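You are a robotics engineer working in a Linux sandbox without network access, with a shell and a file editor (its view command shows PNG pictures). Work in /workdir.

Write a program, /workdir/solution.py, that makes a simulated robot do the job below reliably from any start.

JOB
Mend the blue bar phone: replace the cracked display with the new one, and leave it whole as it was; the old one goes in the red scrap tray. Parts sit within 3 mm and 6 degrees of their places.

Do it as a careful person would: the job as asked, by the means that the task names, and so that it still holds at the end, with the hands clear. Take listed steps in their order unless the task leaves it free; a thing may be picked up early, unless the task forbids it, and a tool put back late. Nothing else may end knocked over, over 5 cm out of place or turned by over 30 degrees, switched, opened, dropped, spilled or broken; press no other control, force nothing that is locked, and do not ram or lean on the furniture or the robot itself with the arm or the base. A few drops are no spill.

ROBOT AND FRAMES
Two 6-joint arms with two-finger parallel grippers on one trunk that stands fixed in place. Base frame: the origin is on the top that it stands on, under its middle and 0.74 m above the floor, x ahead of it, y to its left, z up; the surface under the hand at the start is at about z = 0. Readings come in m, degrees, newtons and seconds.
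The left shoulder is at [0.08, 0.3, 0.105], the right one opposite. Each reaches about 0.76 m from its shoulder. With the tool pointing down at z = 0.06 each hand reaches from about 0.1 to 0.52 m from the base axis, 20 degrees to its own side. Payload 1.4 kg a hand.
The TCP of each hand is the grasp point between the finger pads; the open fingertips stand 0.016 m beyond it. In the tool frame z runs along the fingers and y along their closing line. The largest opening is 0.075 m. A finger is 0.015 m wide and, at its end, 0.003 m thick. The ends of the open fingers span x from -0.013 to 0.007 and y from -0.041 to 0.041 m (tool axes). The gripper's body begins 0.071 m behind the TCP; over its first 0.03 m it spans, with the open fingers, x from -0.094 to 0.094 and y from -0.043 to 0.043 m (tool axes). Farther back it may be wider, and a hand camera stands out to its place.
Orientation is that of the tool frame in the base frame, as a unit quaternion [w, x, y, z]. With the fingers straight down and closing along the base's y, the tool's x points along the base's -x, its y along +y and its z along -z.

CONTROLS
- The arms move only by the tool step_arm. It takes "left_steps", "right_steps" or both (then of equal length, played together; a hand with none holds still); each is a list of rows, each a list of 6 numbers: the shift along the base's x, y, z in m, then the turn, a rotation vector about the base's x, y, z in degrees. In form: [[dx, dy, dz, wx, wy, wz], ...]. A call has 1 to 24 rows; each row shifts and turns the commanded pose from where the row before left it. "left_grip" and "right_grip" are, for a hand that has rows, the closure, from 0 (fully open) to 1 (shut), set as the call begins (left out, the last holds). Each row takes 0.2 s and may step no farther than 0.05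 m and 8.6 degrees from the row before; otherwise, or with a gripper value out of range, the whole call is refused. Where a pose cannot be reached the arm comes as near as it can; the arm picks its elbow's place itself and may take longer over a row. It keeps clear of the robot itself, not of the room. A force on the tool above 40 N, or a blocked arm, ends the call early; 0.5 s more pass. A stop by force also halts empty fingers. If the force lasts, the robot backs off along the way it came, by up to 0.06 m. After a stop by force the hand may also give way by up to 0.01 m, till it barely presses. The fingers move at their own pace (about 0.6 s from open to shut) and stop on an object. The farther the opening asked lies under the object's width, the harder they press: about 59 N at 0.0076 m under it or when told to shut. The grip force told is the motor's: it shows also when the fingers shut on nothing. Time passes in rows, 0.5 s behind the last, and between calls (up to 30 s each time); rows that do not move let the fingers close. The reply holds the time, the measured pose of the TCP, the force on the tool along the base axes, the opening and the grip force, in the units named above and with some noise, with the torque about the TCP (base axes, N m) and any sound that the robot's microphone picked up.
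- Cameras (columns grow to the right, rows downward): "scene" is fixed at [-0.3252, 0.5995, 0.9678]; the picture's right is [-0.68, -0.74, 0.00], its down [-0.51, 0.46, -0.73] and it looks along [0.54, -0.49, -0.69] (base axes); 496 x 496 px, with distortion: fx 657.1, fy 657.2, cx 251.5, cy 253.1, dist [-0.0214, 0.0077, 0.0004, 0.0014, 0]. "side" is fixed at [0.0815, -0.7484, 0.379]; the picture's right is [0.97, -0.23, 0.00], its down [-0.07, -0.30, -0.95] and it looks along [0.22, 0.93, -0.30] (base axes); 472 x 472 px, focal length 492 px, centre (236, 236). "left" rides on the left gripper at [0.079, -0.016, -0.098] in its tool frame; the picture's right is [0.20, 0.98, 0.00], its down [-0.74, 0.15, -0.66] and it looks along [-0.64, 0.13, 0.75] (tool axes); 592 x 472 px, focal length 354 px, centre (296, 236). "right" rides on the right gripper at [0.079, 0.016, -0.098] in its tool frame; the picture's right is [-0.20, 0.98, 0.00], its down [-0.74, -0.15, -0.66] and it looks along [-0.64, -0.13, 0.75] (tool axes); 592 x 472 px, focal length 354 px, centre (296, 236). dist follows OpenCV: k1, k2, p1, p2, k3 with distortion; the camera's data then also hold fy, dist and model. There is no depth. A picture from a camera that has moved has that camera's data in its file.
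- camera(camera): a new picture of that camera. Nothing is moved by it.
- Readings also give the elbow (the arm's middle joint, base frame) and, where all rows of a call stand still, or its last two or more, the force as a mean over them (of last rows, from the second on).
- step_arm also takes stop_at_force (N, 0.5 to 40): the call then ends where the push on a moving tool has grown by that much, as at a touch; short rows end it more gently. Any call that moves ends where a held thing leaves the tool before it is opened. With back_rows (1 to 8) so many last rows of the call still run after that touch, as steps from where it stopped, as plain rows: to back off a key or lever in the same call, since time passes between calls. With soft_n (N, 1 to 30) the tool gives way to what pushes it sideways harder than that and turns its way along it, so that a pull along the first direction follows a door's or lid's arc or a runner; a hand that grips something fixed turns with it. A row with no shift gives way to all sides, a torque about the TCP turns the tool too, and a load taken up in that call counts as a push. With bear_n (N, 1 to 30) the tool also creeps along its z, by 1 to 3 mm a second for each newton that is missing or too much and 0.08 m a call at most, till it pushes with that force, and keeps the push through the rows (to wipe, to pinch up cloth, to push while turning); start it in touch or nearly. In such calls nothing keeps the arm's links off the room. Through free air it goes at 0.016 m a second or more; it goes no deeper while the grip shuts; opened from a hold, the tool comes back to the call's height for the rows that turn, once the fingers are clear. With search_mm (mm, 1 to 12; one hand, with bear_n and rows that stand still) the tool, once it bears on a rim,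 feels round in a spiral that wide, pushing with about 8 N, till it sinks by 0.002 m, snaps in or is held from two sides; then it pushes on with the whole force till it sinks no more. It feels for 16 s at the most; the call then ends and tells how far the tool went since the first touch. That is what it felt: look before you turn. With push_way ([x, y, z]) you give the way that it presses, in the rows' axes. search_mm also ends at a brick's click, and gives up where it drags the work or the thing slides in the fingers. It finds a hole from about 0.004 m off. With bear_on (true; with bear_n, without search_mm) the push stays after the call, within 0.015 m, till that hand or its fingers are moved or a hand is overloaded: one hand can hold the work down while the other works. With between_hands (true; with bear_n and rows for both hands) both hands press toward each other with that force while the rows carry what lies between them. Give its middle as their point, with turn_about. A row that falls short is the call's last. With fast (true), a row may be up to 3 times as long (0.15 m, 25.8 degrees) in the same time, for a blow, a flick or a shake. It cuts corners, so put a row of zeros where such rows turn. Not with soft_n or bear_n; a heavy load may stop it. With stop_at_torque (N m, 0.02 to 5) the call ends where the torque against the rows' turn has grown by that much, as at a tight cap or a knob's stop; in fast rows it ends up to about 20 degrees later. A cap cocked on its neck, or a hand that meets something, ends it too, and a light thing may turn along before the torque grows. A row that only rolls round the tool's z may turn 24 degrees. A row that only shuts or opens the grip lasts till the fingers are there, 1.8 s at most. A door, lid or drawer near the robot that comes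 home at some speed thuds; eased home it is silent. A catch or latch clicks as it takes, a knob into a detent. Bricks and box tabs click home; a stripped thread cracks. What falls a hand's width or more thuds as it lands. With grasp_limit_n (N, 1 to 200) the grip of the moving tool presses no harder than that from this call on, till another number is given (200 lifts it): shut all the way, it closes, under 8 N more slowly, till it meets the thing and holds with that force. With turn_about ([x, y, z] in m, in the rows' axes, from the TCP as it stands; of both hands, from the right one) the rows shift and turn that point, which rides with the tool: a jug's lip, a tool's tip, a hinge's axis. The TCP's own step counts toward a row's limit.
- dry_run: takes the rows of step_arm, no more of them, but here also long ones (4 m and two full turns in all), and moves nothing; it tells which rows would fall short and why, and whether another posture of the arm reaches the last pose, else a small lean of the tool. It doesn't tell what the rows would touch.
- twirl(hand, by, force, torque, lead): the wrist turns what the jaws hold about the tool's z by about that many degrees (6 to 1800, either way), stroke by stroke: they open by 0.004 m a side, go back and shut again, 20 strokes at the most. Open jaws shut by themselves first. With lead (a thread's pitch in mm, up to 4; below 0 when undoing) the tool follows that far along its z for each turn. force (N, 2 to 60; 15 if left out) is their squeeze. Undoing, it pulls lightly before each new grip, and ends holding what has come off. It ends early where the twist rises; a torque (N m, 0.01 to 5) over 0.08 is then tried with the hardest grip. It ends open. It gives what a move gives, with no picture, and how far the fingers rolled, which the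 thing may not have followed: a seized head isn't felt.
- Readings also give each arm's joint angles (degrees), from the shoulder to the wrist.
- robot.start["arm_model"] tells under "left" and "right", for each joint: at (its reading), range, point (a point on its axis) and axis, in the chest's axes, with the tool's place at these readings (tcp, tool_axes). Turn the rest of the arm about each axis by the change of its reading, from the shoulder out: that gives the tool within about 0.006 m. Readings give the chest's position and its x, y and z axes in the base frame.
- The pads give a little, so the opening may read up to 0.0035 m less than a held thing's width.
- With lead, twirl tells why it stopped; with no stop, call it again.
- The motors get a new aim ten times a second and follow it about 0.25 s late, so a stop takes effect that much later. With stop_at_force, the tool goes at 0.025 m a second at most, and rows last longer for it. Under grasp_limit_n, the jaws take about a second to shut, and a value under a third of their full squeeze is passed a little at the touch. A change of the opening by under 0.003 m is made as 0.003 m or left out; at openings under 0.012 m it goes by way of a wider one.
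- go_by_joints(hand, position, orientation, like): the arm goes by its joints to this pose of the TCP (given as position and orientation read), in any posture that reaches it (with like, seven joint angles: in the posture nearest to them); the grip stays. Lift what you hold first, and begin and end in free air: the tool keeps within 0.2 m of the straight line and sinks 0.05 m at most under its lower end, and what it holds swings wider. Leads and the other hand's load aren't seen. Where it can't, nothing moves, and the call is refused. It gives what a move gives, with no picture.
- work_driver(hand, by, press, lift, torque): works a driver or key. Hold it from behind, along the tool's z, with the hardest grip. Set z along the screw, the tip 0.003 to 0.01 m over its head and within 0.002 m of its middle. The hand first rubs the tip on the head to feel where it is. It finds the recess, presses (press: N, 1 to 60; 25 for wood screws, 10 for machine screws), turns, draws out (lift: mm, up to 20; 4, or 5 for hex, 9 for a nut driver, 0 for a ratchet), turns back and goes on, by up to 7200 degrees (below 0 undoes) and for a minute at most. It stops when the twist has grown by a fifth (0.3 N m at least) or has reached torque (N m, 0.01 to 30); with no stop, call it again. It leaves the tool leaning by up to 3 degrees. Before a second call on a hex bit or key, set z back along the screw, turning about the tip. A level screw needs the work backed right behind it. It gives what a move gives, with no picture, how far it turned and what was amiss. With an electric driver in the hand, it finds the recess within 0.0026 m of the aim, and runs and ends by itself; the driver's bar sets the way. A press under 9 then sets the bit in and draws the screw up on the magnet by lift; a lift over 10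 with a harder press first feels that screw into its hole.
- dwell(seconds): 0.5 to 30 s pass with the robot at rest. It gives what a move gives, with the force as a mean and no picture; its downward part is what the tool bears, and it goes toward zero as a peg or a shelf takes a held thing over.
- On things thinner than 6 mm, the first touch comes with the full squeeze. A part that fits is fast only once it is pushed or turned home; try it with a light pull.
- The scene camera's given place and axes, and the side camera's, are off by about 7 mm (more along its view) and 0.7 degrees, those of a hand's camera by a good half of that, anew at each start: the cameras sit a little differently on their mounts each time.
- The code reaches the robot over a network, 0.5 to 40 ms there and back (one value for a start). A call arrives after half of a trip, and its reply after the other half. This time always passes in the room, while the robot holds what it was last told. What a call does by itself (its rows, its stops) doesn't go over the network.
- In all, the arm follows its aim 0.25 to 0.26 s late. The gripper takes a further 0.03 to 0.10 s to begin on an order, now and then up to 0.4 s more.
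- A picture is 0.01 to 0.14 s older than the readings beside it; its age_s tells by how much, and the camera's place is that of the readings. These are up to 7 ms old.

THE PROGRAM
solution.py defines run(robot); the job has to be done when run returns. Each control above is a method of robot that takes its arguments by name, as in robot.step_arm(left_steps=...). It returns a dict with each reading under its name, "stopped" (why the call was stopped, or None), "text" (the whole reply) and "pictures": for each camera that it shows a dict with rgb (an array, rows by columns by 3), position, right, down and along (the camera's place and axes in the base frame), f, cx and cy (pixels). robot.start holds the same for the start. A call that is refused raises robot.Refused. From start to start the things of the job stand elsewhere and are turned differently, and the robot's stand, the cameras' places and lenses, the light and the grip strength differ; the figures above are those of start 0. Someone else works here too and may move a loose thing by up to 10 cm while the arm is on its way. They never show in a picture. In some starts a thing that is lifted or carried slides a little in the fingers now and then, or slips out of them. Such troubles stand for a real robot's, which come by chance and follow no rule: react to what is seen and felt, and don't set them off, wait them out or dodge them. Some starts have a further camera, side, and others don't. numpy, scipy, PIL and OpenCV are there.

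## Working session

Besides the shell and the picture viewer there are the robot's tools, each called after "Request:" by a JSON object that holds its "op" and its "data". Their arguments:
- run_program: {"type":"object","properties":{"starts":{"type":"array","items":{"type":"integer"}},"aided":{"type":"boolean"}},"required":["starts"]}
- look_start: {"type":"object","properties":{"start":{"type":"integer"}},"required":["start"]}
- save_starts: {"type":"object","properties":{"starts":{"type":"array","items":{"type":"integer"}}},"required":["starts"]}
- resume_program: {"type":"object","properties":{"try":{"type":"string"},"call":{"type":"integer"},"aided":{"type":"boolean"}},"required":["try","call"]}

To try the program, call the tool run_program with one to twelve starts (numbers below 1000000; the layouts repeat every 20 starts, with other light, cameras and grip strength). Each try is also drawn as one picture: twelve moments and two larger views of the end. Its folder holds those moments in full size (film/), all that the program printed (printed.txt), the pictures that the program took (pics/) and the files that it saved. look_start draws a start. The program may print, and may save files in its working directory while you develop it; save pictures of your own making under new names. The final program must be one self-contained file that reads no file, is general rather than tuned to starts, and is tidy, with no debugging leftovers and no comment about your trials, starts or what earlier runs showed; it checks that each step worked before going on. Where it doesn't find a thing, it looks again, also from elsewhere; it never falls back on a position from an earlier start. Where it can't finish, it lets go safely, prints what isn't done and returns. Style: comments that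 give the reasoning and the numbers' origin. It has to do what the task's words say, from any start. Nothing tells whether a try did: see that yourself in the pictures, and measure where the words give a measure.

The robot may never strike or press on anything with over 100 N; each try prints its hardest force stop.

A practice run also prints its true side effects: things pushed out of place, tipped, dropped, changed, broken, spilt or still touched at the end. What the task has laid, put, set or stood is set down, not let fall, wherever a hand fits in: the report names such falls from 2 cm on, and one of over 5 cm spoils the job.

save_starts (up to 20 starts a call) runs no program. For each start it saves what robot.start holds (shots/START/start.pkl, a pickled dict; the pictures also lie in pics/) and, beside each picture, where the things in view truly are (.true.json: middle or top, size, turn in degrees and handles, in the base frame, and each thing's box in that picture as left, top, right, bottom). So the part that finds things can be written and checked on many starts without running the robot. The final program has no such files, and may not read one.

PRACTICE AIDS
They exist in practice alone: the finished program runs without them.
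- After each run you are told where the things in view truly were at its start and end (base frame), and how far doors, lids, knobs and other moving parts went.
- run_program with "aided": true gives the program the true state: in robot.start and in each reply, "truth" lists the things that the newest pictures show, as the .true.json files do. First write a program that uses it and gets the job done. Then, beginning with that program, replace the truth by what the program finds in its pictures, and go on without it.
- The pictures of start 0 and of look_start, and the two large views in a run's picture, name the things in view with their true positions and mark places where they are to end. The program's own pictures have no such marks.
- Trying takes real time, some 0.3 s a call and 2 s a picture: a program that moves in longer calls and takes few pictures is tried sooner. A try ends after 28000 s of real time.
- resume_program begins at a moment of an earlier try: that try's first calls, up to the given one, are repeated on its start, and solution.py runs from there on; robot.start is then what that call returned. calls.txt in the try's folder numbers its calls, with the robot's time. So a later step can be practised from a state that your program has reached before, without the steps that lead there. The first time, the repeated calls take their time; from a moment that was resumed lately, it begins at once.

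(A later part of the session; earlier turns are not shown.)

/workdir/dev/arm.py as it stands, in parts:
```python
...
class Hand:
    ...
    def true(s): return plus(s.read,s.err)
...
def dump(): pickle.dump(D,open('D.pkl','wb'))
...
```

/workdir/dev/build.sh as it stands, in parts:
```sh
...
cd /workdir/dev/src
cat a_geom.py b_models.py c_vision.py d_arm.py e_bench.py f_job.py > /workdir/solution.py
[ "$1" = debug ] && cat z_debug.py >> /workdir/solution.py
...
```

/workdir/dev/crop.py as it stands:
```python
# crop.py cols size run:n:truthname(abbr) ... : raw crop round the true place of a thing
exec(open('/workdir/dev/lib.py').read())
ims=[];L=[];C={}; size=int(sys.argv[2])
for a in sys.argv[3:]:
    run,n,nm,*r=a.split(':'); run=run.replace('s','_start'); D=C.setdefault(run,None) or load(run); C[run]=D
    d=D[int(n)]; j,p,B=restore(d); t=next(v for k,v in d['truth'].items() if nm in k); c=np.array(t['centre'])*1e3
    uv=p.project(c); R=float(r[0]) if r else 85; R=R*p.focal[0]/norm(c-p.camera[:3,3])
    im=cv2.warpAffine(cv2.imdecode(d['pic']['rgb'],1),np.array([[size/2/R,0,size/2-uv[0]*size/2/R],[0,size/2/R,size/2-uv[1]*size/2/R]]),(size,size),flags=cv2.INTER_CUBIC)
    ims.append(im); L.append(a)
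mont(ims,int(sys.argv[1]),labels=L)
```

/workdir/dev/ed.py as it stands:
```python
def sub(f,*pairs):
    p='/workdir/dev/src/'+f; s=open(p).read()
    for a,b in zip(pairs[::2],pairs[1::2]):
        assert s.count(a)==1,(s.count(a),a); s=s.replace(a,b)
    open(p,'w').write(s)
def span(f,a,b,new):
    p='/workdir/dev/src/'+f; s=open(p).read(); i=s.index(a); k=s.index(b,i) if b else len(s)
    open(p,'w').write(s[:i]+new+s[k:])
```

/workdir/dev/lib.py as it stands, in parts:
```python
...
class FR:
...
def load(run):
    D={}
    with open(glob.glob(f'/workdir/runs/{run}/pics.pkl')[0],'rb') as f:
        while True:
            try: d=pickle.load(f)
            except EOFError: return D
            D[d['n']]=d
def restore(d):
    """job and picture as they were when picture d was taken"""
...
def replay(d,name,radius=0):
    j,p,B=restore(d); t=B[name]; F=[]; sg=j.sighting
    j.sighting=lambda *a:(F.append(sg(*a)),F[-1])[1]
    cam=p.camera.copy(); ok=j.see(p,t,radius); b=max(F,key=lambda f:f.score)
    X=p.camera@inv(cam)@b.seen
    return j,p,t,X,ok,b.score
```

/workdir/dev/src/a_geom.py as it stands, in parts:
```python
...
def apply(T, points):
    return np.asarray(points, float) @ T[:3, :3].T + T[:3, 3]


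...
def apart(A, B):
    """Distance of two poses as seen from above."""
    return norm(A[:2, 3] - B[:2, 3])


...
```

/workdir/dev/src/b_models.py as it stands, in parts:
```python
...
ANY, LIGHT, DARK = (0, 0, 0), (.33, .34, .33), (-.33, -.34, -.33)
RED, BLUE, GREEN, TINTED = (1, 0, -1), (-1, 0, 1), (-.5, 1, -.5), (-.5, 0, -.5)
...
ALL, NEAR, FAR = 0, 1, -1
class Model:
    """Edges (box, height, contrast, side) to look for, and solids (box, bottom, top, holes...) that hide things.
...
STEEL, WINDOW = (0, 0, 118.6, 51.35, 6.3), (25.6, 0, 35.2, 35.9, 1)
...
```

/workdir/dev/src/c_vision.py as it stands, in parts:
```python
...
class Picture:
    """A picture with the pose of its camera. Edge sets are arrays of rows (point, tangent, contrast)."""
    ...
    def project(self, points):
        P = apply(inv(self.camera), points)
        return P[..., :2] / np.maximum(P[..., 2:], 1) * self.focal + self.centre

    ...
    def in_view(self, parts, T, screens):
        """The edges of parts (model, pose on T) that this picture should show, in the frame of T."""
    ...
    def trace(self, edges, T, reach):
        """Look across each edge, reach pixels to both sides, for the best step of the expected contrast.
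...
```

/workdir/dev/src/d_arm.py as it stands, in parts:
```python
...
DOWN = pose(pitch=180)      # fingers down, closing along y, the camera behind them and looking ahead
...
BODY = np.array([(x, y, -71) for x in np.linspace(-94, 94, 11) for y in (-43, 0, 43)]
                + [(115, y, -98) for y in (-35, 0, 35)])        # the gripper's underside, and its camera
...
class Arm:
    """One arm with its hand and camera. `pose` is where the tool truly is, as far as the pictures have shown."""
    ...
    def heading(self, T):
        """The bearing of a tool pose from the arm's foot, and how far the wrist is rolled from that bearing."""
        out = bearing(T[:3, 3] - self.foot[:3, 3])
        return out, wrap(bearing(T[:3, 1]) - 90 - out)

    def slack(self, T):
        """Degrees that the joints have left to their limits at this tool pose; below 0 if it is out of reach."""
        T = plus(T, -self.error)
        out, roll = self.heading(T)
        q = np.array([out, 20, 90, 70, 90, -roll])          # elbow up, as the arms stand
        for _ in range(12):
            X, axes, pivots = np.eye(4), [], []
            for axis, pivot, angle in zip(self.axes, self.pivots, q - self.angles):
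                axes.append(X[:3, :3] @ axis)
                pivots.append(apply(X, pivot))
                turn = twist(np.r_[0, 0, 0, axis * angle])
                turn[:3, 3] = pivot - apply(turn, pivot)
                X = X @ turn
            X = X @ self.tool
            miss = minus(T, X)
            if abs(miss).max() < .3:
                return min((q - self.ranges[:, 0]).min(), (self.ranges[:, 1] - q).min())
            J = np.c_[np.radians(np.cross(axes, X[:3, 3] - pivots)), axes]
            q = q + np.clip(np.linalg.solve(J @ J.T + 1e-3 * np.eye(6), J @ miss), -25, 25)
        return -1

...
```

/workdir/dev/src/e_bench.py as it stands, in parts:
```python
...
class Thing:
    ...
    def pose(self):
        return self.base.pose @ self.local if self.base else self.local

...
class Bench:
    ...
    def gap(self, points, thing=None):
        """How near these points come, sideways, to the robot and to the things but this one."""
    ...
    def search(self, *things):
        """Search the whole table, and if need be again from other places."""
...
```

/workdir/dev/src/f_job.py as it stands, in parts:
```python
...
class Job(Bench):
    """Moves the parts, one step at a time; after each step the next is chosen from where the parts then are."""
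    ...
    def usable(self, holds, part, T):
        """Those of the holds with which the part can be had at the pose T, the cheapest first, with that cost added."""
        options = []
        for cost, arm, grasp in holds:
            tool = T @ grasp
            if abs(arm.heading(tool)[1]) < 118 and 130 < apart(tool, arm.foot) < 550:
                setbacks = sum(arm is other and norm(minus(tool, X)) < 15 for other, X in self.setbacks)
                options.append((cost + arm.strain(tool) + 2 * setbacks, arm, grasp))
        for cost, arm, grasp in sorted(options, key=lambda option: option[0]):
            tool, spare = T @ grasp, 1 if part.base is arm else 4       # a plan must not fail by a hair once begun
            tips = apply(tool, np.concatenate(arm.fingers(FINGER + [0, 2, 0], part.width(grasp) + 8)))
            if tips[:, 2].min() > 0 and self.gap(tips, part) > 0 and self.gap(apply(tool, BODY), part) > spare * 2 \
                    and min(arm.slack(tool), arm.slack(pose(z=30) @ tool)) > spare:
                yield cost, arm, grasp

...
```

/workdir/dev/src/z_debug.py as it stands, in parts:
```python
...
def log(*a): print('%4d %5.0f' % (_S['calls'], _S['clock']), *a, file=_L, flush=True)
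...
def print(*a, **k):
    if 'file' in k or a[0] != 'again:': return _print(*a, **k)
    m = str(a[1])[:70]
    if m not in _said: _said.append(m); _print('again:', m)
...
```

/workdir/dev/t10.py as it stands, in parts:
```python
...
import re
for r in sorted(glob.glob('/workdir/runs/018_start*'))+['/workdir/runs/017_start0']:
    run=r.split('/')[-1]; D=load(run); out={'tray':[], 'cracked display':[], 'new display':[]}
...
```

View /tmp/m.png

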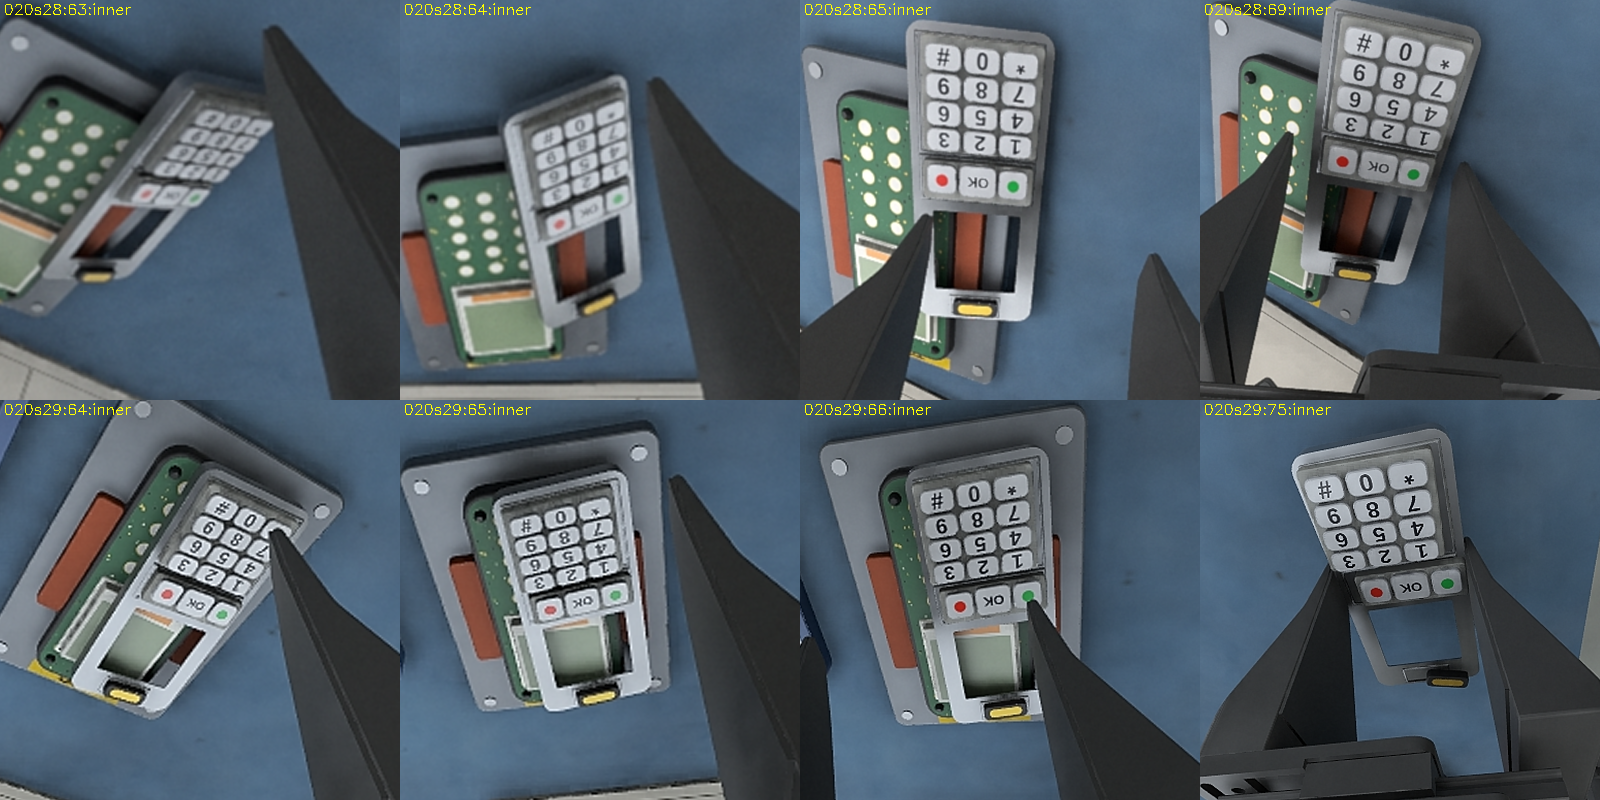

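```bash
cd /workdir/runs; cut -c1-170 020_start27/log.txt | sed -n 12,50p; for s in 33 26 21; do echo; cut -c1-170 020_start$s/log.txt | awk '/pick .* cracked/{f=1} f' | head -24; done
```

```text
  40    92    #16 see phone ok 0.94/0.56/25 (264 121 0.0 y1 t0.0) derr [9.8 5.3 1.4 0.5 -0.5 4.9] true(256 120 8 y0 t0)
  40    92 identify   new display
  40    92 inspect  new display 45.0 2.0
  40    92 park  right
  45   118    #17 see new dis ok 0.97/0.51/2 (255 338 0.0 y81 t0.0) derr [2.0 1.0 1.7 1.1 -2.5 0.6] true(257 337 0 y77 t0)
  45   118 identify   tray
  45   118 inspect  tray 45.0 2.0
  45   118 inspect  tray 45.0 2.0
  45   118 park  left
  49   136    #18 see tray NO 0.58/0.58/29 (350 -348 0.0 y-3 t0.0) derr [0.0 0.0 0.0 0.0 0.0 0.0] true(77 494 0 y5 t0)
  52   144    #19 see tray NO 0.40/0.40/29 (350 -348 0.0 y-3 t0.0) derr [0.0 0.0 0.0 0.0 0.0 0.0] true(77 494 0 y5 t0)
  52   144 tour  
  52   144 park  right
  55   155    grip [75.0] -> 75.1 at (192 -401 144.2 y-35 t0.1)
  69   177 park  right
  72   185    grip [75.0] -> 75.1 at (190 400 144.6 y35 t0.1)
  86   206 park  left
  89   213 identify   tray
  89   213 inspect  tray 45.0 2.0
  89   213 inspect  tray 45.0 2.0
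  91   232    #35 see tray NO 0.38/0.37/29 (342 -315 0.0 y-94 t0.0) derr [0.0 0.0 0.0 0.0 0.0 0.0] true(77 494 0 y5 t0)
  94   239    #36 see tray NO 0.58/0.42/29 (342 -315 0.0 y-94 t0.0) derr [0.0 0.0 0.0 0.0 0.0 0.0] true(77 494 0 y5 t0)
  94   239 inspect  tray 45.0 2.0
  96   245    #37 see tray NO 0.39/0.36/29 (330 -302 0.0 y-4 t0.0) derr [0.0 0.0 0.0 0.0 0.0 0.0] true(77 494 0 y5 t0)
  98   251    #38 see tray NO 0.58/0.41/29 (330 -302 0.0 y-4 t0.0) derr [0.0 0.0 0.0 0.0 0.0 0.0] true(77 494 0 y5 t0)
  98   251 park  right

 101   187 pick  right cracked display (-5 0 19.6 y0 t20.0)
 103   194    grip [53.6] -> 53.2 at (278 -144 88.1 y1 t20.2)
 104   194    #31 see phone ok 0.98/0.00/1 (304 -128 0.0 y1 t0.0) derr [-1.7 0.9 0.6 1.0 0.4 0.3] true(306 -130 8 y0 t0)
 106   196    #32 see phone ok 0.98/0.00/1 (304 -128 0.0 y1 t0.0) derr [-0.1 0.3 0.0 0.1 0.1 -0.0] true(306 -130 8 y0 t0)
 109   199    settle [0.1 -0.1 -0.0 0.0 -0.0 0.2]
 110   199    #33 see phone ok 0.99/0.00/1 (304 -128 0.0 y1 t0.0) derr [0.8 -0.7 -0.2 -0.1 -0.0 -0.1] true(306 -130 8 y0 t0)
 111   201    grip [0.0 22.0] -> 42.9 at (324 -128 34.7 y1 t20.1)
 112   203    grip [53.6] -> 54.0 at (324 -128 34.5 y1 t20.2)
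 112   203 MISHAP the fingers missed the cracked display
 112   203    plan right grasp(-0 -5 20.2 y90 t20.0) -> tray (160 237 4.0 y-26 t0.0)
 112   203 pick  right cracked display (-0 -5 20.2 y90 t20.0)
 115   216    grip [57.9] -> 57.8 at (301 -168 87.2 y91 t19.8)
 116   216    #34 see phone ok 0.94/0.57/25 (304 -128 0.0 y1 t0.0) derr [0.8 -1.2 0.7 -0.4 0.3 0.1] true(306 -130 8 y0 t0)
 118   220    #35 see phone ok 0.94/0.58/25 (304 -128 0.0 y1 t0.0) derr [0.3 -1.2 -0.5 -0.0 0.1 -0.1] true(306 -130 8 y0 t0)
 120   224    settle [-0.1 -0.4 -0.3 -0.0 -0.0 0.0]
 121   224    #36 see phone ok 0.95/0.00/1 (304 -128 0.0 y1 t0.0) derr [0.1 -0.1 0.1 -0.1 -0.0 0.0] true(306 -130 8 y0 t0)
 122   226    grip [0.0 22.0] -> 46.7 at (328 -134 34.4 y91 t19.7)
 123   228    grip [57.9] -> 57.8 at (328 -134 34.3 y91 t19.8)
 123   228 MISHAP the fingers missed the cracked display
 123   228    plan right grasp(-5 0 20.8 y0 t20.0) -> tray (160 237 4.0 y64 t0.0)
 123   228 pick  right cracked display (-5 0 20.8 y0 t20.0)
 126   238    grip [53.6] -> 54.0 at (278 -144 88.8 y1 t19.8)
 127   238    #37 see phone ok 0.97/0.30/2 (304 -128 0.0 y1 t0.0) derr [-1.9 2.8 -0.5 0.4 -0.6 0.1] true(306 -130 8 y0 t0)
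 129   240    #38 see phone ok 0.97/0.00/1 (304 -128 0.0 y1 t0.0) derr [-0.2 0.2 0.3 0.2 0.2 0.0] true(306 -130 8 y0 t0)

 124   257 pick  left cracked display (0 0 18.9 y-90 t0.0)
 124   257 park  right
 130   283    grip [57.9] -> 57.4 at (218 0 90.6 y-91 t0.1)
 131   283    #32 see phone ok 0.92/0.58/25 (208 -27 0.0 y-1 t0.0) derr [4.3 -2.5 2.0 -0.4 -0.2 -0.3] true(206 -30 8 y0 t0)
 133   287    #33 see phone ok 0.91/0.54/25 (208 -27 0.0 y-1 t0.0) derr [-0.4 0.6 -0.2 0.2 0.1 0.0] true(206 -30 8 y0 t0)
 139   294    settle [-0.0 -0.1 -0.3 0.2 0.2 -0.1]
 140   294    #34 see phone ok 0.93/0.57/25 (208 -27 0.0 y-1 t0.0) derr [0.5 -0.0 -0.2 0.0 -0.1 -0.0] true(206 -30 8 y0 t0)
 141   298    grip [0.0 22.0] -> 47.0 at (232 -28 33.8 y-91 t0.2)
 142   300    grip [57.9] -> 58.0 at (232 -28 33.9 y-91 t0.2)
 142   300 MISHAP the fingers missed the cracked display
 142   300    plan left grasp(-0 0 19.5 y0 t0.0) -> tray (251 147 4.0 y-34 t0.0)
 142   300 pick  left cracked display (-0 0 19.5 y0 t0.0)
 145   310    grip [53.6] -> 54.0 at (217 -1 89.7 y-1 t0.2)
 146   310    #35 see phone ok 0.96/0.38/2 (208 -27 0.0 y-1 t0.0) derr [-4.1 1.5 -2.4 0.6 0.2 -0.0] true(206 -30 8 y0 t0)
 148   312    #36 see phone ok 0.93/0.55/25 (208 -27 0.0 y-1 t0.0) derr [-0.6 0.2 -0.8 0.3 -0.1 0.3] true(206 -30 8 y0 t0)
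 150   316    settle [0.3 0.0 -0.1 0.1 -0.1 0.1]
 151   316    #37 see phone ok 0.93/0.60/25 (208 -27 0.0 y-1 t0.0) derr [-1.2 -0.3 0.0 -0.0 0.1 -0.1] true(206 -30 8 y0 t0)
 152   320    grip [0.0 22.0] -> 43.0 at (231 -27 34.2 y-1 t0.2)
 153   322    grip [53.6] -> 54.0 at (231 -26 34.3 y-1 t0.3)
 153   322 MISHAP the fingers missed the cracked display
 153   322    plan left grasp(0 0 20.1 y-90 t0.0) -> tray (251 147 4.0 y56 t0.0)
 153   322 pick  left cracked display (0 0 20.1 y-90 t0.0)
 156   332    grip [57.9] -> 58.0 at (217 0 90.4 y-91 t0.4)
 157   332    #38 see phone ok 0.91/0.58/25 (208 -27 0.0 y-1 t0.0) derr [6.1 -1.6 3.1 -0.9 -0.2 -0.2] true(206 -30 8 y0 t0)

 107   209 pick  right cracked display (-0 0 18.9 y0 t0.0)
 109   221    grip [53.6] -> 53.2 at (360 -89 89.9 y1 t0.1)
 110   221    #32 see phone ok 0.95/0.65/25 (361 -73 0.0 y1 t0.0) derr [-0.8 0.2 2.4 -0.1 1.2 0.2] true(356 -80 8 y0 t0)
 112   225    #33 see phone ok 0.93/0.55/25 (361 -73 0.0 y1 t0.0) derr [-0.4 -0.2 -0.7 -0.2 0.1 -0.3] true(356 -80 8 y0 t0)
 115   229    settle [0.2 -0.1 0.3 -0.2 -0.3 0.1]
 116   229    #34 see phone ok 0.92/0.60/25 (361 -73 0.0 y1 t0.0) derr [0.6 -0.8 0.3 0.0 0.1 -0.2] true(356 -80 8 y0 t0)
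 117   233    grip [0.0 22.0] -> 43.0 at (386 -73 33.8 y1 t0.3)
 118   235    grip [53.6] -> 54.0 at (386 -73 33.8 y1 t0.3)
 118   235 MISHAP the fingers missed the cracked display
 118   235    plan right grasp(-0 -0 19.5 y90 t0.0) -> table (169 -16 0.0 y0 t0.0)
 118   235 pick  right cracked display (-0 -0 19.5 y90 t0.0)
 121   250    grip [57.9] -> 58.0 at (360 -88 91.1 y91 t0.2)
 122   250    #35 see phone ok 0.98/0.29/2 (361 -73 0.0 y1 t0.0) derr [1.7 1.0 2.7 0.5 -0.7 0.3] true(356 -80 8 y0 t0)
 124   252    #36 see phone ok 0.96/0.00/1 (361 -73 0.0 y1 t0.0) derr [0.2 -0.2 0.2 -0.2 -0.0 -0.0] true(356 -80 8 y0 t0)
 128   256    settle [0.4 0.2 0.1 0.1 0.0 -0.1]
 129   256    #37 see phone ok 0.95/0.00/3 (361 -73 0.0 y1 t0.0) derr [0.2 0.8 -1.0 0.1 0.1 0.0] true(356 -80 8 y0 t0)
 133   259    settle [0.0 -0.2 0.3 -0.1 -0.0 0.0]
 134   259    #38 see phone ok 0.93/0.58/25 (361 -73 0.0 y1 t0.0) derr [-0.0 -0.6 0.2 -0.1 -0.0 0.0] true(356 -80 8 y0 t0)
 135   263    grip [0.0 22.0] -> 43.0 at (384 -74 37.2 y91 t0.2)
 137   265    #39 see cracked ok 0.91/0.73/25 in hand [0.5 0.3 -18.8 1.0 1.5 -90.4]
 137   265    plan right grasp(-0 -1 18.8 y90 t1.6) -> table (169 -16 0.0 y0 t0.0)
 137   265 lay  right cracked display table (169 -16 0.0 y0 t0.0)
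 139   273    #40 see cracked ok 0.86/0.71/25 in hand [0.8 0.2 -19.1 0.0 1.4 -90.4]
 145   279    touch_down lag 6.2 f [0.4 1.0 4.0] miss [-0.8 0.2 3.2 -0.0 0.0 0.1]
```

```bash
cd /workdir/runs; cut -c1-170 020_start33/log.txt | tail -14; cd ../dev; cat > t12.py <<'EOF'
exec(open('/workdir/dev/lib.py').read())
D=load('020_start27'); j,p,B=restore(D[17])
T=pose(77,494,0,5); arm=j.arms[1]; print(arm.ranges, arm.foot[:3,3])
for yaw, back in itertools.product(range(60, 200, 20), (40, 80, 120, 160, 200)):
    view = pose(*T[:2, 3], 135, yaw) @ pose(-back) @ DOWN
    if apart(view,arm.foot)>150: print(yaw,back,view[:3,3],'%.0f'%apart(view,arm.foot),np.array(arm.heading(view)),'%.0f %.0f'%(j.gap(apply(view,BODY)),arm.slack(view)))
EOF
python3 t12.py
```

```text
 122   226    grip [0.0 22.0] -> 46.7 at (328 -134 34.4 y91 t19.7)
 123   228    grip [57.9] -> 57.8 at (328 -134 34.3 y91 t19.8)
 123   228 MISHAP the fingers missed the cracked display
 123   228    plan right grasp(-5 0 20.8 y0 t20.0) -> tray (160 237 4.0 y64 t0.0)
 123   228 pick  right cracked display (-5 0 20.8 y0 t20.0)
 126   238    grip [53.6] -> 54.0 at (278 -144 88.8 y1 t19.8)
 127   238    #37 see phone ok 0.97/0.30/2 (304 -128 0.0 y1 t0.0) derr [-1.9 2.8 -0.5 0.4 -0.6 0.1] true(306 -130 8 y0 t0)
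 129   240    #38 see phone ok 0.97/0.00/1 (304 -128 0.0 y1 t0.0) derr [-0.2 0.2 0.3 0.2 0.2 0.0] true(306 -130 8 y0 t0)
 132   242    settle [-0.1 -0.1 -0.3 0.0 -0.1 -0.1]
 133   242    #39 see phone ok 0.99/0.00/1 (304 -128 0.0 y1 t0.0) derr [0.1 0.2 0.1 -0.0 -0.1 0.1] true(306 -130 8 y0 t0)
 134   245    grip [0.0 22.0] -> 42.9 at (322 -127 35.0 y1 t19.9)
 135   247    grip [53.6] -> 54.0 at (322 -127 35.0 y1 t19.9)
 135   247 MISHAP the fingers missed the cracked display
 135   247 park  right
[[-148.  173.]
 [ -88.  118.]
 [   2.  175.]
 [ -88.   88.]
 [   2.  178.]
 [-118.  118.]] [ 60. 300.   0.]
60 40 [ 57.  459.4 135. ] 159 [ 91.1 -31.1] 99 -68
80 40 [ 70.1 454.6 135. ] 155 [86.3 -6.3] 99 -1
100 40 [ 83.9 454.6 135. ] 156 [81.2 18.8] 99 -68
120 40 [ 97.  459.4 135. ] 164 [76.9 43.1] 99 -68
140 40 [107.6 468.3 135. ] 175 [74.2 65.8] 99 -68
140 80 [138.3 442.6 135. ] 163 [61.2 78.8] 99 -177
140 120 [168.9 416.9 135. ] 160 [47. 93.] 99 -165
140 160 [199.6 391.2 135. ] 167 [ 33.1 106.9] 99 -150
140 200 [230.2 365.4 135. ] 182 [ 21. 119.] 99 -136
160 40 [114.6 480.3 135. ] 188 [73.2 86.8] 99 -1
160 80 [152.2 466.6 135. ] 190 [61.1 98.9] 99 -156
160 120 [189.8 453.  135. ] 201 [ 49.7 110.3] 99 -144
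160 160 [227.4 439.3 135. ] 218 [ 39.8 120.2] 99 -133
160 200 [264.9 425.6 135. ] 240 [ 31.5 128.5] 99 -123
180 40 [117. 494. 135.] 202 [ 73.6 106.4] 99 -1
180 80 [157. 494. 135.] 217 [ 63.4 116.6] 99 -137
180 120 [197. 494. 135.] 237 [ 54.8 125.2] 99 -126
180 160 [237. 494. 135.] 263 [ 47.6 132.4] 99 -118
180 200 [277. 494. 135.] 291 [ 41.8 138.2] 99 -110
```

```bash
cd /workdir/dev; cat > t13.py <<'EOF'
exec(open('/workdir/dev/lib.py').read())
j=Job(FR())
for arm in j.arms: print(arm.side,arm.axes.round(2).tolist(),arm.pivots.round().tolist(),arm.angles,arm.ranges.tolist())
src=open('/workdir/dev/src/d_arm.py').read().replace("                return min((q -","                print(q); return min((q -")
exec(src); arm=Arm(FR(),'left')
for v in [(190,400,145,35),(189.8,453,135,160),(152,466,135,160),(300,300,135,0),(300,400,135,60),(250,500,20,100)]:
    T=pose(*v)@DOWN; print(v,arm.heading(T),arm.slack(T))
EOF
python3 t13.py
```

```text
right [[0.0, 0.0, 1.0], [-0.01, 1.0, 0.0], [-0.01, 1.0, 0.0], [-0.01, 1.0, 0.0], [-1.0, -0.01, 0.04], [-0.04, 0.01, -1.0]] [[60.0, -300.0, 64.0], [80.0, -300.0, 105.0], [199.0, -299.0, 341.0], [450.0, -297.0, 356.0], [487.0, -297.0, 281.0], [446.0, -297.0, 247.0]] [ 0.4 26.7 73.6 81.8 89.7  0.3] [[-148.0, 173.0], [-88.0, 118.0], [2.0, 175.0], [-88.0, 88.0], [2.0, 178.0], [-118.0, 118.0]]
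left [[0.0, 0.0, -1.0], [0.01, 1.0, 0.0], [0.01, 1.0, 0.0], [0.01, 1.0, 0.0], [1.0, -0.01, -0.02], [0.02, 0.0, 1.0]] [[60.0, 300.0, 64.0], [80.0, 300.0, 105.0], [195.0, 299.0, 343.0], [448.0, 298.0, 346.0], [486.0, 297.0, 271.0], [445.0, 298.0, 237.0]] [ 0.3 25.9 77.2 78.1 89.7  0.4] [[-148.0, 173.0], [-88.0, 118.0], [2.0, 175.0], [-88.0, 88.0], [2.0, 178.0], [-118.0, 118.0]]
[-37.  -13.8 112.2  81.7  90.   -2. ]
(190, 400, 145, 35) (np.float64(37.568592028827496), np.float64(-2.5685920288274815)) 6.338881424703047
[ -62.2  -18.1  117.5   80.6   90.  -262.2]
(189.8, 453, 135, 160) (np.float64(49.68985882649548), np.float64(110.31014117350452)) -144.23969650704487
[ -74.4  -18.4  117.7   80.7   90.  -274.4]
(152, 466, 135, 160) (np.float64(61.00404048588161), np.float64(98.9959595141184)) -156.37897395976722
[-0.   2.6 99.7 77.7 90.  -0. ]
(300, 300, 135, 0) (np.float64(0.0), np.float64(0.0)) 10.297861576410227
[-27.8   5.2  96.9  77.9  90.   32.2]
(300, 400, 135, 60) (np.float64(22.619864948040426), np.float64(37.38013505195954)) 10.112027202318487
(250, 500, 20, 100) (np.float64(46.46880071438583), np.float64(53.53119928561415)) -1
```

```bash
cd /workdir/dev; python3 - <<'EOF'
from ed import *
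sub('d_arm.py',"q = np.array([out, 20, 90, 70, 90, -roll])          # elbow up, as the arms stand","q = np.array([-self.sign * out, 20, 90, 70, 90, self.sign * roll])      # elbow up; the arms are mirror images")
sub('f_job.py','abs(arm.heading(tool)[1]) < 118','abs(arm.heading(tool)[1]) < 135')
EOF
python3 t12.py | tail -12; python3 crop.py 3 520 020s29:75:keypad:45 020s29:75:earpiece:28 020s28:68:keypad:45 020s29:62:keypad:45 020s29:62:earpiece:28 020s28:68:earpiece:28; grep -n "see frame\|!!" ../runs/018_start13/log.txt | cut -c1-150 | head -20
```

```text
140 160 [199.6 391.2 135. ] 167 [ 33.1 106.9] 99 5
140 200 [230.2 365.4 135. ] 182 [ 21. 119.] 99 5
160 40 [114.6 480.3 135. ] 188 [73.2 86.8] 99 8
160 80 [152.2 466.6 135. ] 190 [61.1 98.9] 99 7
160 120 [189.8 453.  135. ] 201 [ 49.7 110.3] 99 7
160 160 [227.4 439.3 135. ] 218 [ 39.8 120.2] 99 8
160 200 [264.9 425.6 135. ] 240 [ 31.5 128.5] 99 -1
180 40 [117. 494. 135.] 202 [ 73.6 106.4] 99 8
180 80 [157. 494. 135.] 217 [ 63.4 116.6] 99 8
180 120 [197. 494. 135.] 237 [ 54.8 125.2] 99 2
180 160 [237. 494. 135.] 263 [ 47.6 132.4] 99 -6
180 200 [277. 494. 135.] 291 [ 41.8 138.2] 99 -14
32:  52   125    !! None ['heard: pop']
49:  72   156    !! None ['heard: pop']
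50:  73   156    #29 see frame ok 0.97/0.00/1 in hand [8.7 -0.1 -17.4 0.1 0.1 0.1]
53:  74   160    !! stopped in row 7 (right hand): the held thing left the tool; the commanded pose is now the measured one []
58:  79   174    #30 see frame ok 0.87/0.61/57 (237 -154 18.2 y4 t15.7) derr [-1.1 -2.5 -3.6 -0.1 0.9 -0.4] true(250 -131 0 y6 t17)
63:  85   194    #31 see frame ok 0.95/0.71/57 (248 -130 17.7 y7 t16.8) derr [-0.4 -0.3 0.1 -0.4 0.1 0.1] true(250 -131 0 y6 t17)
68:  88   199    #32 see frame ok 0.89/0.72/57 (248 -130 17.2 y7 t16.6) derr [-0.0 -0.1 -0.8 -0.0 0.2 -0.0] true(250 -131 0 y6 t17)
70:  90   204    #33 see frame ok 0.85/0.71/25 (248 -130 17.3 y7 t16.6) derr [-0.0 -0.1 -0.9 -0.0 0.2 -0.0] true(250 -131 0 y6 t17)
72:  92   207    #34 see frame ok 0.85/0.68/25 (248 -130 17.3 y7 t16.4) derr [0.1 -0.1 0.0 -0.0 -0.0 -0.0] true(250 -131 0 y6 t17)
74:  95   212    #35 see frame ok 0.79/0.60/25 in hand [10.8 -0.1 -18.0 -0.1 -0.1 0.2]
77:  97   217    #36 see frame ok 0.85/0.56/25 in hand [11.0 -0.2 -18.2 -0.0 -0.3 0.2]
80: 105   228    #37 see frame ok 0.85/0.62/25 (231 -2 0.0 y37 t0.0) derr [1.1 -0.7 -0.4 -0.5 -0.6 0.0] true(234 -3 0 y37 t0)
```

View /tmp/m.png

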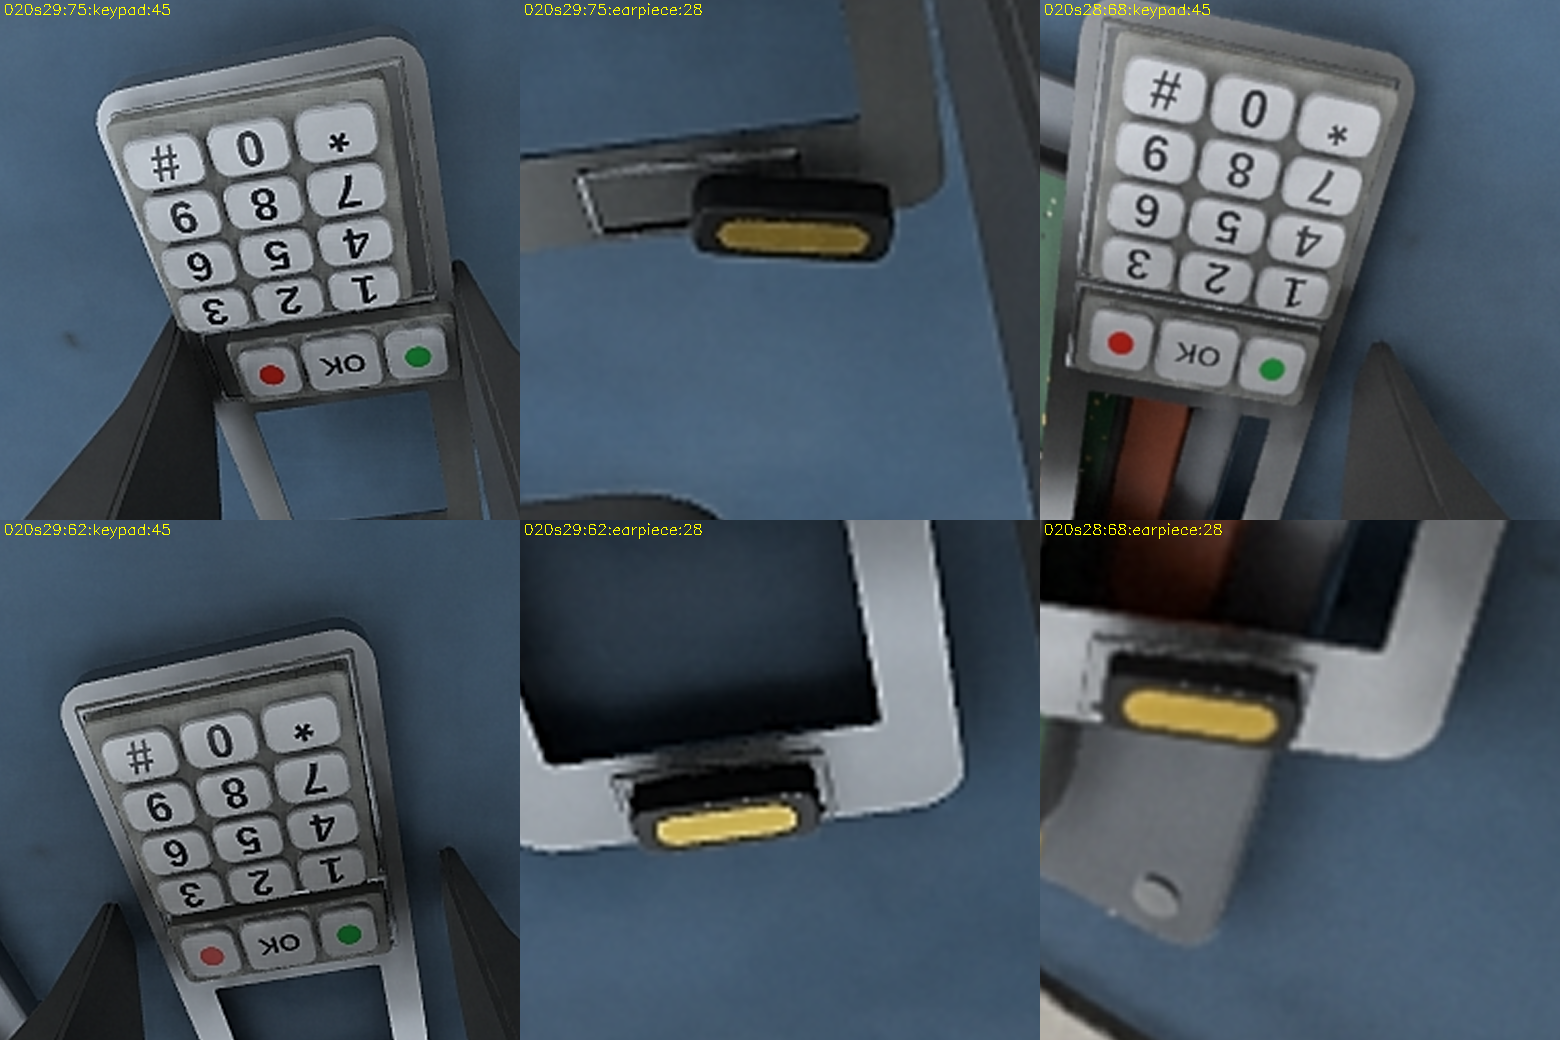

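```bash
cd /workdir/dev
cat > t14.py <<'EOF'
exec(open('/workdir/dev/lib.py').read())
import re
C=[]
for r in sorted(glob.glob('/workdir/runs/018_start*')+glob.glob('/workdir/runs/020_start2[16]')):
    run=r.split('/')[-1]
    if run=='018_start13': continue
    D=load(run); k=0
    for l in open(r+'/log.txt'):
        m=re.search(r'#(\d+) see frame ok (0.9[4-9]|1.00)',l)
        if m and k<7:
            k+=1; j,p,t,X,ok,sc=replay(D[int(m[1])],'frame'); C.append((p,X))
print(len(C)); pickle.dump([(p.rgb.astype(np.uint8),p.camera,p.focal,p.centre,p.mask,X) for p,X in C],open('/tmp/fr.pkl','wb'))
EOF
python3 t14.py; cat > t15.py <<'EOF'
exec(open('/workdir/dev/lib.py').read())
from scipy.optimize import minimize
C=[]
for rgb,cam,f,c,mask,X in pickle.load(open('/tmp/fr.pkl','rb')):
    p=Picture.__new__(Picture); p.rgb,p.camera,p.focal,p.centre,p.mask=rgb.astype(np.float32),cam,f,c,mask; C.append((p,X))
def share(box,z,con,side,solids=None):
    M=Model(z,[(box,z,con,side)],solids or [((999,999,1,1,0),0,1)]); n=h=0
    for p,X in C:
        e=p.in_view([(M,I)],X,[])
        if len(e)<3: continue
        f,a,w=p.trace(e,X,2); m=((p.project(apply(X,e[:,:3]))-f)*a).sum(1); n+=len(e); h+=(np.minimum(w*3,1)*np.exp(-(m/.7)**2)).sum()
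    return h/max(n,1)
def tune(name,box,z,con,side,free=(0,2,3,5),solids=None):
    v=np.array([*box,z],float); f=lambda v:share(tuple(v[:5]),v[5],con,side,solids); b=f(v)
    for s in(1,.5,.25):
        for _ in range(3):
            o=b
            for i in free:
                for d in(s,-s):
                    u=v.copy(); u[i]+=d; x=f(u)
                    if x>b: v,b=u,x; break
            if o==b: break
    print(name,v.round(2).tolist(),'%.2f'%b,flush=True)
if __name__=='__main__':
    tune('ear top far dark',(51.5,0,8,20,2),11,DARK,FAR)
    tune('ear foot near dark',(51.5,0,8,20,2),7,DARK,NEAR)
    tune('ear strip',(51.4,0,4.3,15.7,1.5),11,RED,ALL)
    for con,nm in((ANY,'any'),(DARK,'dark')):
        for z in(9.5,11):
            tune('mat top far '+nm,(-36,0,38,42,2),z,con,FAR)
            tune('strip top far '+nm,(-6,0,15,42,2),z,con,FAR)
    tune('mat top near',(-36,0,38,42,2),10,LIGHT,NEAR)
    tune('mat foot near',(-36,0,38,42,2),7,ANY,NEAR)
    tune('key foot near',(-48.48,0,7.68,11.71,2.55),10.5,LIGHT,NEAR,(5,))
    tune('ok foot near',(-7,0,11.7,13.65,2.55),10.5,LIGHT,NEAR,(5,))
    tune('steel foot',STEEL,0,ANY,NEAR,(2,3,5))
    tune('steel top',STEEL,6.35,ANY,FAR,(2,3,5))
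    tune('steel top near',STEEL,6.35,ANY,NEAR,(2,3,5))
    tune('window far',WINDOW,6.35,ANY,FAR,(2,3,5))
    tune('window near',WINDOW,6.35,ANY,NEAR,(2,3,5))
EOF
time python3 t15.py
```

```text
61
ear top far dark [52.0, 0.0, 8.75, 19.5, 2.0, 11.0] 0.44
ear foot near dark [52.5, 0.0, 8.5, 19.25, 2.0, 7.0] 0.82
ear strip [50.9, 0.0, 6.05, 15.7, 1.5, 12.0] 0.76
mat top far any [-35.0, 0.0, 41.0, 43.0, 2.0, 8.5] 0.55
strip top far any [-5.0, 0.0, 14.75, 42.5, 2.0, 9.5] 0.67
mat top far any [-35.0, 0.0, 37.5, 41.75, 2.0, 11.0] 0.60
strip top far any [-6.0, 0.0, 14.5, 42.0, 2.0, 11.0] 0.75
mat top far dark [-36.0, 0.0, 37.25, 43.0, 2.0, 10.5] 0.30
strip top far dark [-5.0, 0.0, 14.75, 42.75, 2.0, 9.5] 0.62
mat top far dark [-36.75, 0.0, 38.75, 43.0, 2.0, 10.5] 0.31
strip top far dark [-6.0, 0.0, 14.5, 42.0, 2.0, 11.0] 0.67
mat top near [-36.0, 0.0, 37.0, 41.75, 2.0, 9.75] 0.91
mat foot near [-36.0, 0.0, 38.0, 42.0, 2.0, 7.0] 0.86
key foot near [-48.48, 0.0, 7.68, 11.71, 2.55, 13.0] 0.89
ok foot near [-7.0, 0.0, 11.7, 13.65, 2.55, 12.75] 0.88
steel foot [0.0, 0.0, 118.6, 51.1, 6.3, 0.0] 0.81
steel top [0.0, 0.0, 118.6, 51.35, 6.3, 6.35] 0.88
steel top near [0.0, 0.0, 118.6, 51.35, 6.3, 6.35] 0.93
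window far [25.6, 0.0, 36.95, 35.65, 1.0, 6.35] 0.81
window near [25.6, 0.0, 35.7, 35.65, 1.0, 6.35] 0.90
real	0m18.339s
user	0m18.344s
sys	0m0.135s
```

```bash
cd /workdir/runs; for s in 21 26 28 29; do echo "== $s"; awk '/insert /{f=1} /pick /{f=0} f' 020_start$s/log.txt | grep -E "insert|misfit|touch_down|heard|grip" | cut -c12-110 | head -44 | sed 's/  */ /g'; done | awk '{printf "%s%s", $0, (/touch_down/?" ":"\n")}' | cut -c1-170; python3 - <<'EOF'
import json,glob
for k in range(20):
    T={}
    for f in glob.glob(f'/workdir/shots/{k}/pics/*.true.json'):
        J=json.load(open(f)); J=J if isinstance(J,list) else J.get('things',J)
        for t in J:
            if 'centre' in t: T[t['name']]=t
    g=lambda n:[round(v*1e3) for v in T[n]['centre'][:2]]+[T[n]['yaw']] if n in T else None
    print(k,g('rear housing'),'leaf',g('bar phone leaflet'),'new',g('new display'),'tray',g('red scrap tray'))
print(T['bar phone leaflet'])
EOF
```

```text
== 21
insert right new display
 misfit [-2.57 1.76 15.89 0.50 0.65 0.16]
 misfit [-0.17 0.25 6.61 -0.83 0.21 -0.20]
 touch_down lag 4.6 f [0.4 0.6 2.7] miss [0.4 0.1 0.8 0.1 0.1 -0.0]  misfit [0.29 0.19 0.86 0.07 -0.04 0.11]
 grip [52.0] -> 52.0 at (385 -72 36.4 y91 t0.9)
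 misfit [0.28 0.10 0.54 -0.20 -0.08 0.11]
insert right frame
 misfit [-5.04 1.74 17.33 0.18 1.15 0.23]
 misfit [-1.69 1.10 9.91 -0.83 0.27 0.25]
 touch_down lag 4.3 f [-0.3 -0.4 1.7] miss [-0.2 0.2 0.4 0.1 0.0 -0.1]  misfit [0.11 -0.67 1.09 0.67 -0.18 -0.06]
 !! None ['heard: snap']
 grip [59.3] -> 59.2 at (352 -73 34.2 y1 t0.7)
 misfit [0.19 -0.16 -0.27 0.91 0.06 -0.05]
insert right cover
 misfit [-0.55 2.21 22.95 -0.61 -0.26 0.26]
 misfit [-0.98 -0.47 11.90 -0.07 0.39 0.01]
 touch_down lag 4.9 f [2.9 0.7 2.4] miss [0.5 1.4 7.2 0.3 -0.3 0.2]  misfit [1.27 -0.20 7.05 0.39 -0.34 0.06]
 touch_down lag 4.8 f [1.8 1.3 4.3] miss [0.4 -0.0 6.7 0.2 -0.1 -0.2]  misfit [-0.19 1.40 6.99 -0.33 -0.12 -0.03]
 touch_down lag 5.3 f [3.0 1.0 2.7] miss [-0.1 0.3 6.9 0.2 -0.2 0.1]  misfit [0.35 -0.52 6.74 0.68 -0.02 -0.16]
 touch_down lag 5.1 f [1.9 1.6 3.5] miss [0.5 -0.6 6.8 0.1 -0.1 -0.0]  misfit [0.03 -0.27 6.94 0.02 -0.12 0.18]
 touch_down lag 4.8 f [1.3 1.0 5.2] miss [0.5 -0.2 1.3 0.1 -0.1 -0.0]  misfit [0.30 0.41 1.29 -0.23 -0.19 0.01]
 !! None ['heard: snap']
 grip [64.4] -> 64.3 at (361 -72 34.5 y1 t1.9)
 misfit [-0.36 0.22 0.45 -0.30 0.48 -0.10]
== 26
insert right new display
 misfit [2.13 0.33 9.96 -1.39 -1.05 0.44]
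 misfit [-0.24 -0.72 4.41 0.14 -0.26 0.15]
 touch_down lag 4.6 f [0.4 0.6 1.6] miss [-0.7 0.5 1.0 -0.0 -0.1 0.2]  misfit [0.46 -0.49 1.29 0.12 0.12 -0.01]
 grip [52.1] -> 52.1 at (232 -28 35.9 y89 t0.4)
 misfit [0.14 -0.33 0.38 0.27 0.12 -0.01]
insert right frame
 misfit [-0.45 2.46 13.69 -0.24 0.25 -0.03]
 misfit [-1.55 0.62 9.81 -0.72 0.32 0.03]
 touch_down lag 4.8 f [1.8 1.9 2.8] miss [0.8 0.2 0.7 0.1 -0.0 -0.1]  misfit [0.37 -0.71 0.88 1.23 -0.41 0.23]
 !! None ['heard: snap']
 grip [59.3] -> 59.3 at (196 -26 35.0 y-0 t1.8)
 misfit [0.04 0.05 -0.01 1.09 -0.10 0.17]
insert left cover
 misfit [-1.81 2.02 21.68 -0.45 1.22 0.31]
 misfit [1.00 0.45 14.36 -0.36 -0.43 0.01]
 touch_down lag 6.9 f [-0.3 3.1 2.0] miss [-0.6 -0.6 6.9 -0.2 0.0 -0.2]  misfit [-0.15 -1.03 7.04 -0.26 0.22 -0.11]
 touch_down lag 5.4 f [-0.4 2.0 2.6] miss [0.4 -0.0 2.3 -0.2 -0.1 0.0]  misfit [-0.52 -0.09 2.19 -0.10 -0.33 -0.20]
 !! None ['heard: snap']
 grip [64.4] -> 64.4 at (209 -28 36.7 y-1 t1.6)
 misfit [-0.06 0.32 0.54 -0.34 0.07 -0.15]
== 28
insert right new display
 misfit [3.79 -9.11 13.63 -1.78 -0.63 1.38]
 misfit [1.80 -3.66 7.06 -0.31 -0.40 -0.04]
 touch_down lag 5.3 f [-0.7 -0.7 2.6] miss [0.3 -0.7 -0.1 -0.1 -0.0 -0.0]  misfit [0.36 0.33 -0.08 -0.15 -0.34 -0.02]
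 grip [48.0] -> 48.1 at (380 -142 36.8 y-3 t10.4)
 misfit [0.76 0.44 -0.49 -0.49 -0.26 0.05]
insert right frame
 grip [75.0] -> 74.7 at (232 -205 135.2 y40 t0.1)
== 29
insert right new display
 misfit [2.33 -0.33 14.78 0.21 -0.59 -0.27]
 misfit [1.70 -1.00 8.57 -0.02 -0.34 -0.33]
 touch_down lag 4.5 f [1.0 0.3 4.0] miss [0.4 0.4 2.6 0.3 -0.2 -0.0]  misfit [0.38 1.01 2.05 0.19 0.06 -0.03]
 touch_down lag 4.5 f [0.2 1.3 3.6] miss [-0.3 -0.7 0.7 0.1 -0.0 -0.0]  misfit [-0.68 -1.72 3.02 -1.19 -0.35 0.06]
 touch_down lag 5.0 f [0.7 0.6 4.1] miss [0.7 0.0 3.9 0.0 -0.1 -0.0]  misfit [0.69 1.75 1.90 1.41 -0.01 0.07]
 touch_down lag 4.9 f [-1.2 -0.6 2.9] miss [-0.1 0.1 0.9 -0.3 0.0 0.1]  misfit [0.04 -0.39 1.07 -0.20 0.18 0.10]
 grip [52.0] -> 52.0 at (279 -137 35.9 y89 t2.0)
 misfit [0.02 -0.07 0.77 -0.46 0.05 -0.05]
insert right frame
 grip [75.0] -> 75.0 at (196 -189 134.6 y40 t0.2)
insert right frame
insert right frame
insert right frame
insert right frame
insert right frame
0 [356, -130, -90.0] leaf [617, 25, -89.0] new [388, 10, 46.0] tray [218, 88, -115.0]
1 [356, -80, -90.0] leaf [619, -19, -91.0] new [304, 87, 87.0] tray [235, 214, -122.0]
2 [306, -130, -90.0] leaf [561, 95, -92.0] new [460, -168, -133.0] tray [221, 41, 144.0]
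3 [356, -80, -90.0] leaf [581, 95, -89.0] new [350, -199, 95.0] tray [231, 332, -65.0]
4 [306, -130, -90.0] leaf [442, 130, -93.0] new [200, -56, -127.0] tray [266, 245, -73.0]
5 [256, -80, -90.0] leaf [483, -25, -97.0] new [81, 61, 125.0] tray [263, 144, -118.0]
6 [206, -30, -90.0] leaf [454, 7, -89.0] new [253, -119, -154.0] tray [248, 131, 148.0]
7 [256, 120, -90.0] leaf [495, 365, -88.0] new [257, 337, -13.0] tray [77, 494, -85.0]
8 [356, -130, -90.0] leaf [565, -38, -98.0] new [119, -40, 45.0] tray [294, 152, 103.0]
9 [256, -130, -90.0] leaf [520, 15, -90.0] new [339, -29, 176.0] tray [244, 258, -72.0]
10 [256, -80, -90.0] leaf [478, 158, -100.0] new [232, 112, 120.0] tray [273, 243, -92.0]
11 [356, -130, -90.0] leaf [588, 37, -88.0] new [429, 86, -145.0] tray [317, 128, -76.0]
12 [356, -80, -90.0] leaf [566, 181, -93.0] new [127, -15, -168.0] tray [271, 56, 148.0]
13 [306, -130, -90.0] leaf [526, -99, -94.0] new [303, -39, -69.0] tray [163, 239, -87.0]
14 [356, -80, -90.0] leaf [579, 85, -99.0] new [392, 96, -177.0] tray [283, 151, 66.0]
15 [356, -80, -90.0] leaf [555, 161, -88.0] new [509, -154, 74.0] tray [249, 31, -95.0]
16 [206, -30, -90.0] leaf [415, 32, -81.0] new [111, -118, -17.0] tray [192, 153, 160.0]
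17 [356, 220, -90.0] leaf [542, 478, -90.0] new [209, 382, -102.0] tray [185, 592, -71.0]
18 [206, -130, -90.0] leaf [411, -84, -95.0] new [188, -2, 120.0] tray [138, 172, -56.0]
19 [256, -80, -90.0] leaf [474, 185, -92.0] new [263, 101, 112.0] tray [276, 221, -93.0]
{'name': 'bar phone leaflet', 'centre': [0.474, 0.185, 0.133], 'size': [0.42, 0.193, 0.265], 'yaw': -92.0, 'tilt': 0, 'foot_top_z': [0.0, 0.265], 'box': [0, 147, 375, 472]}
```

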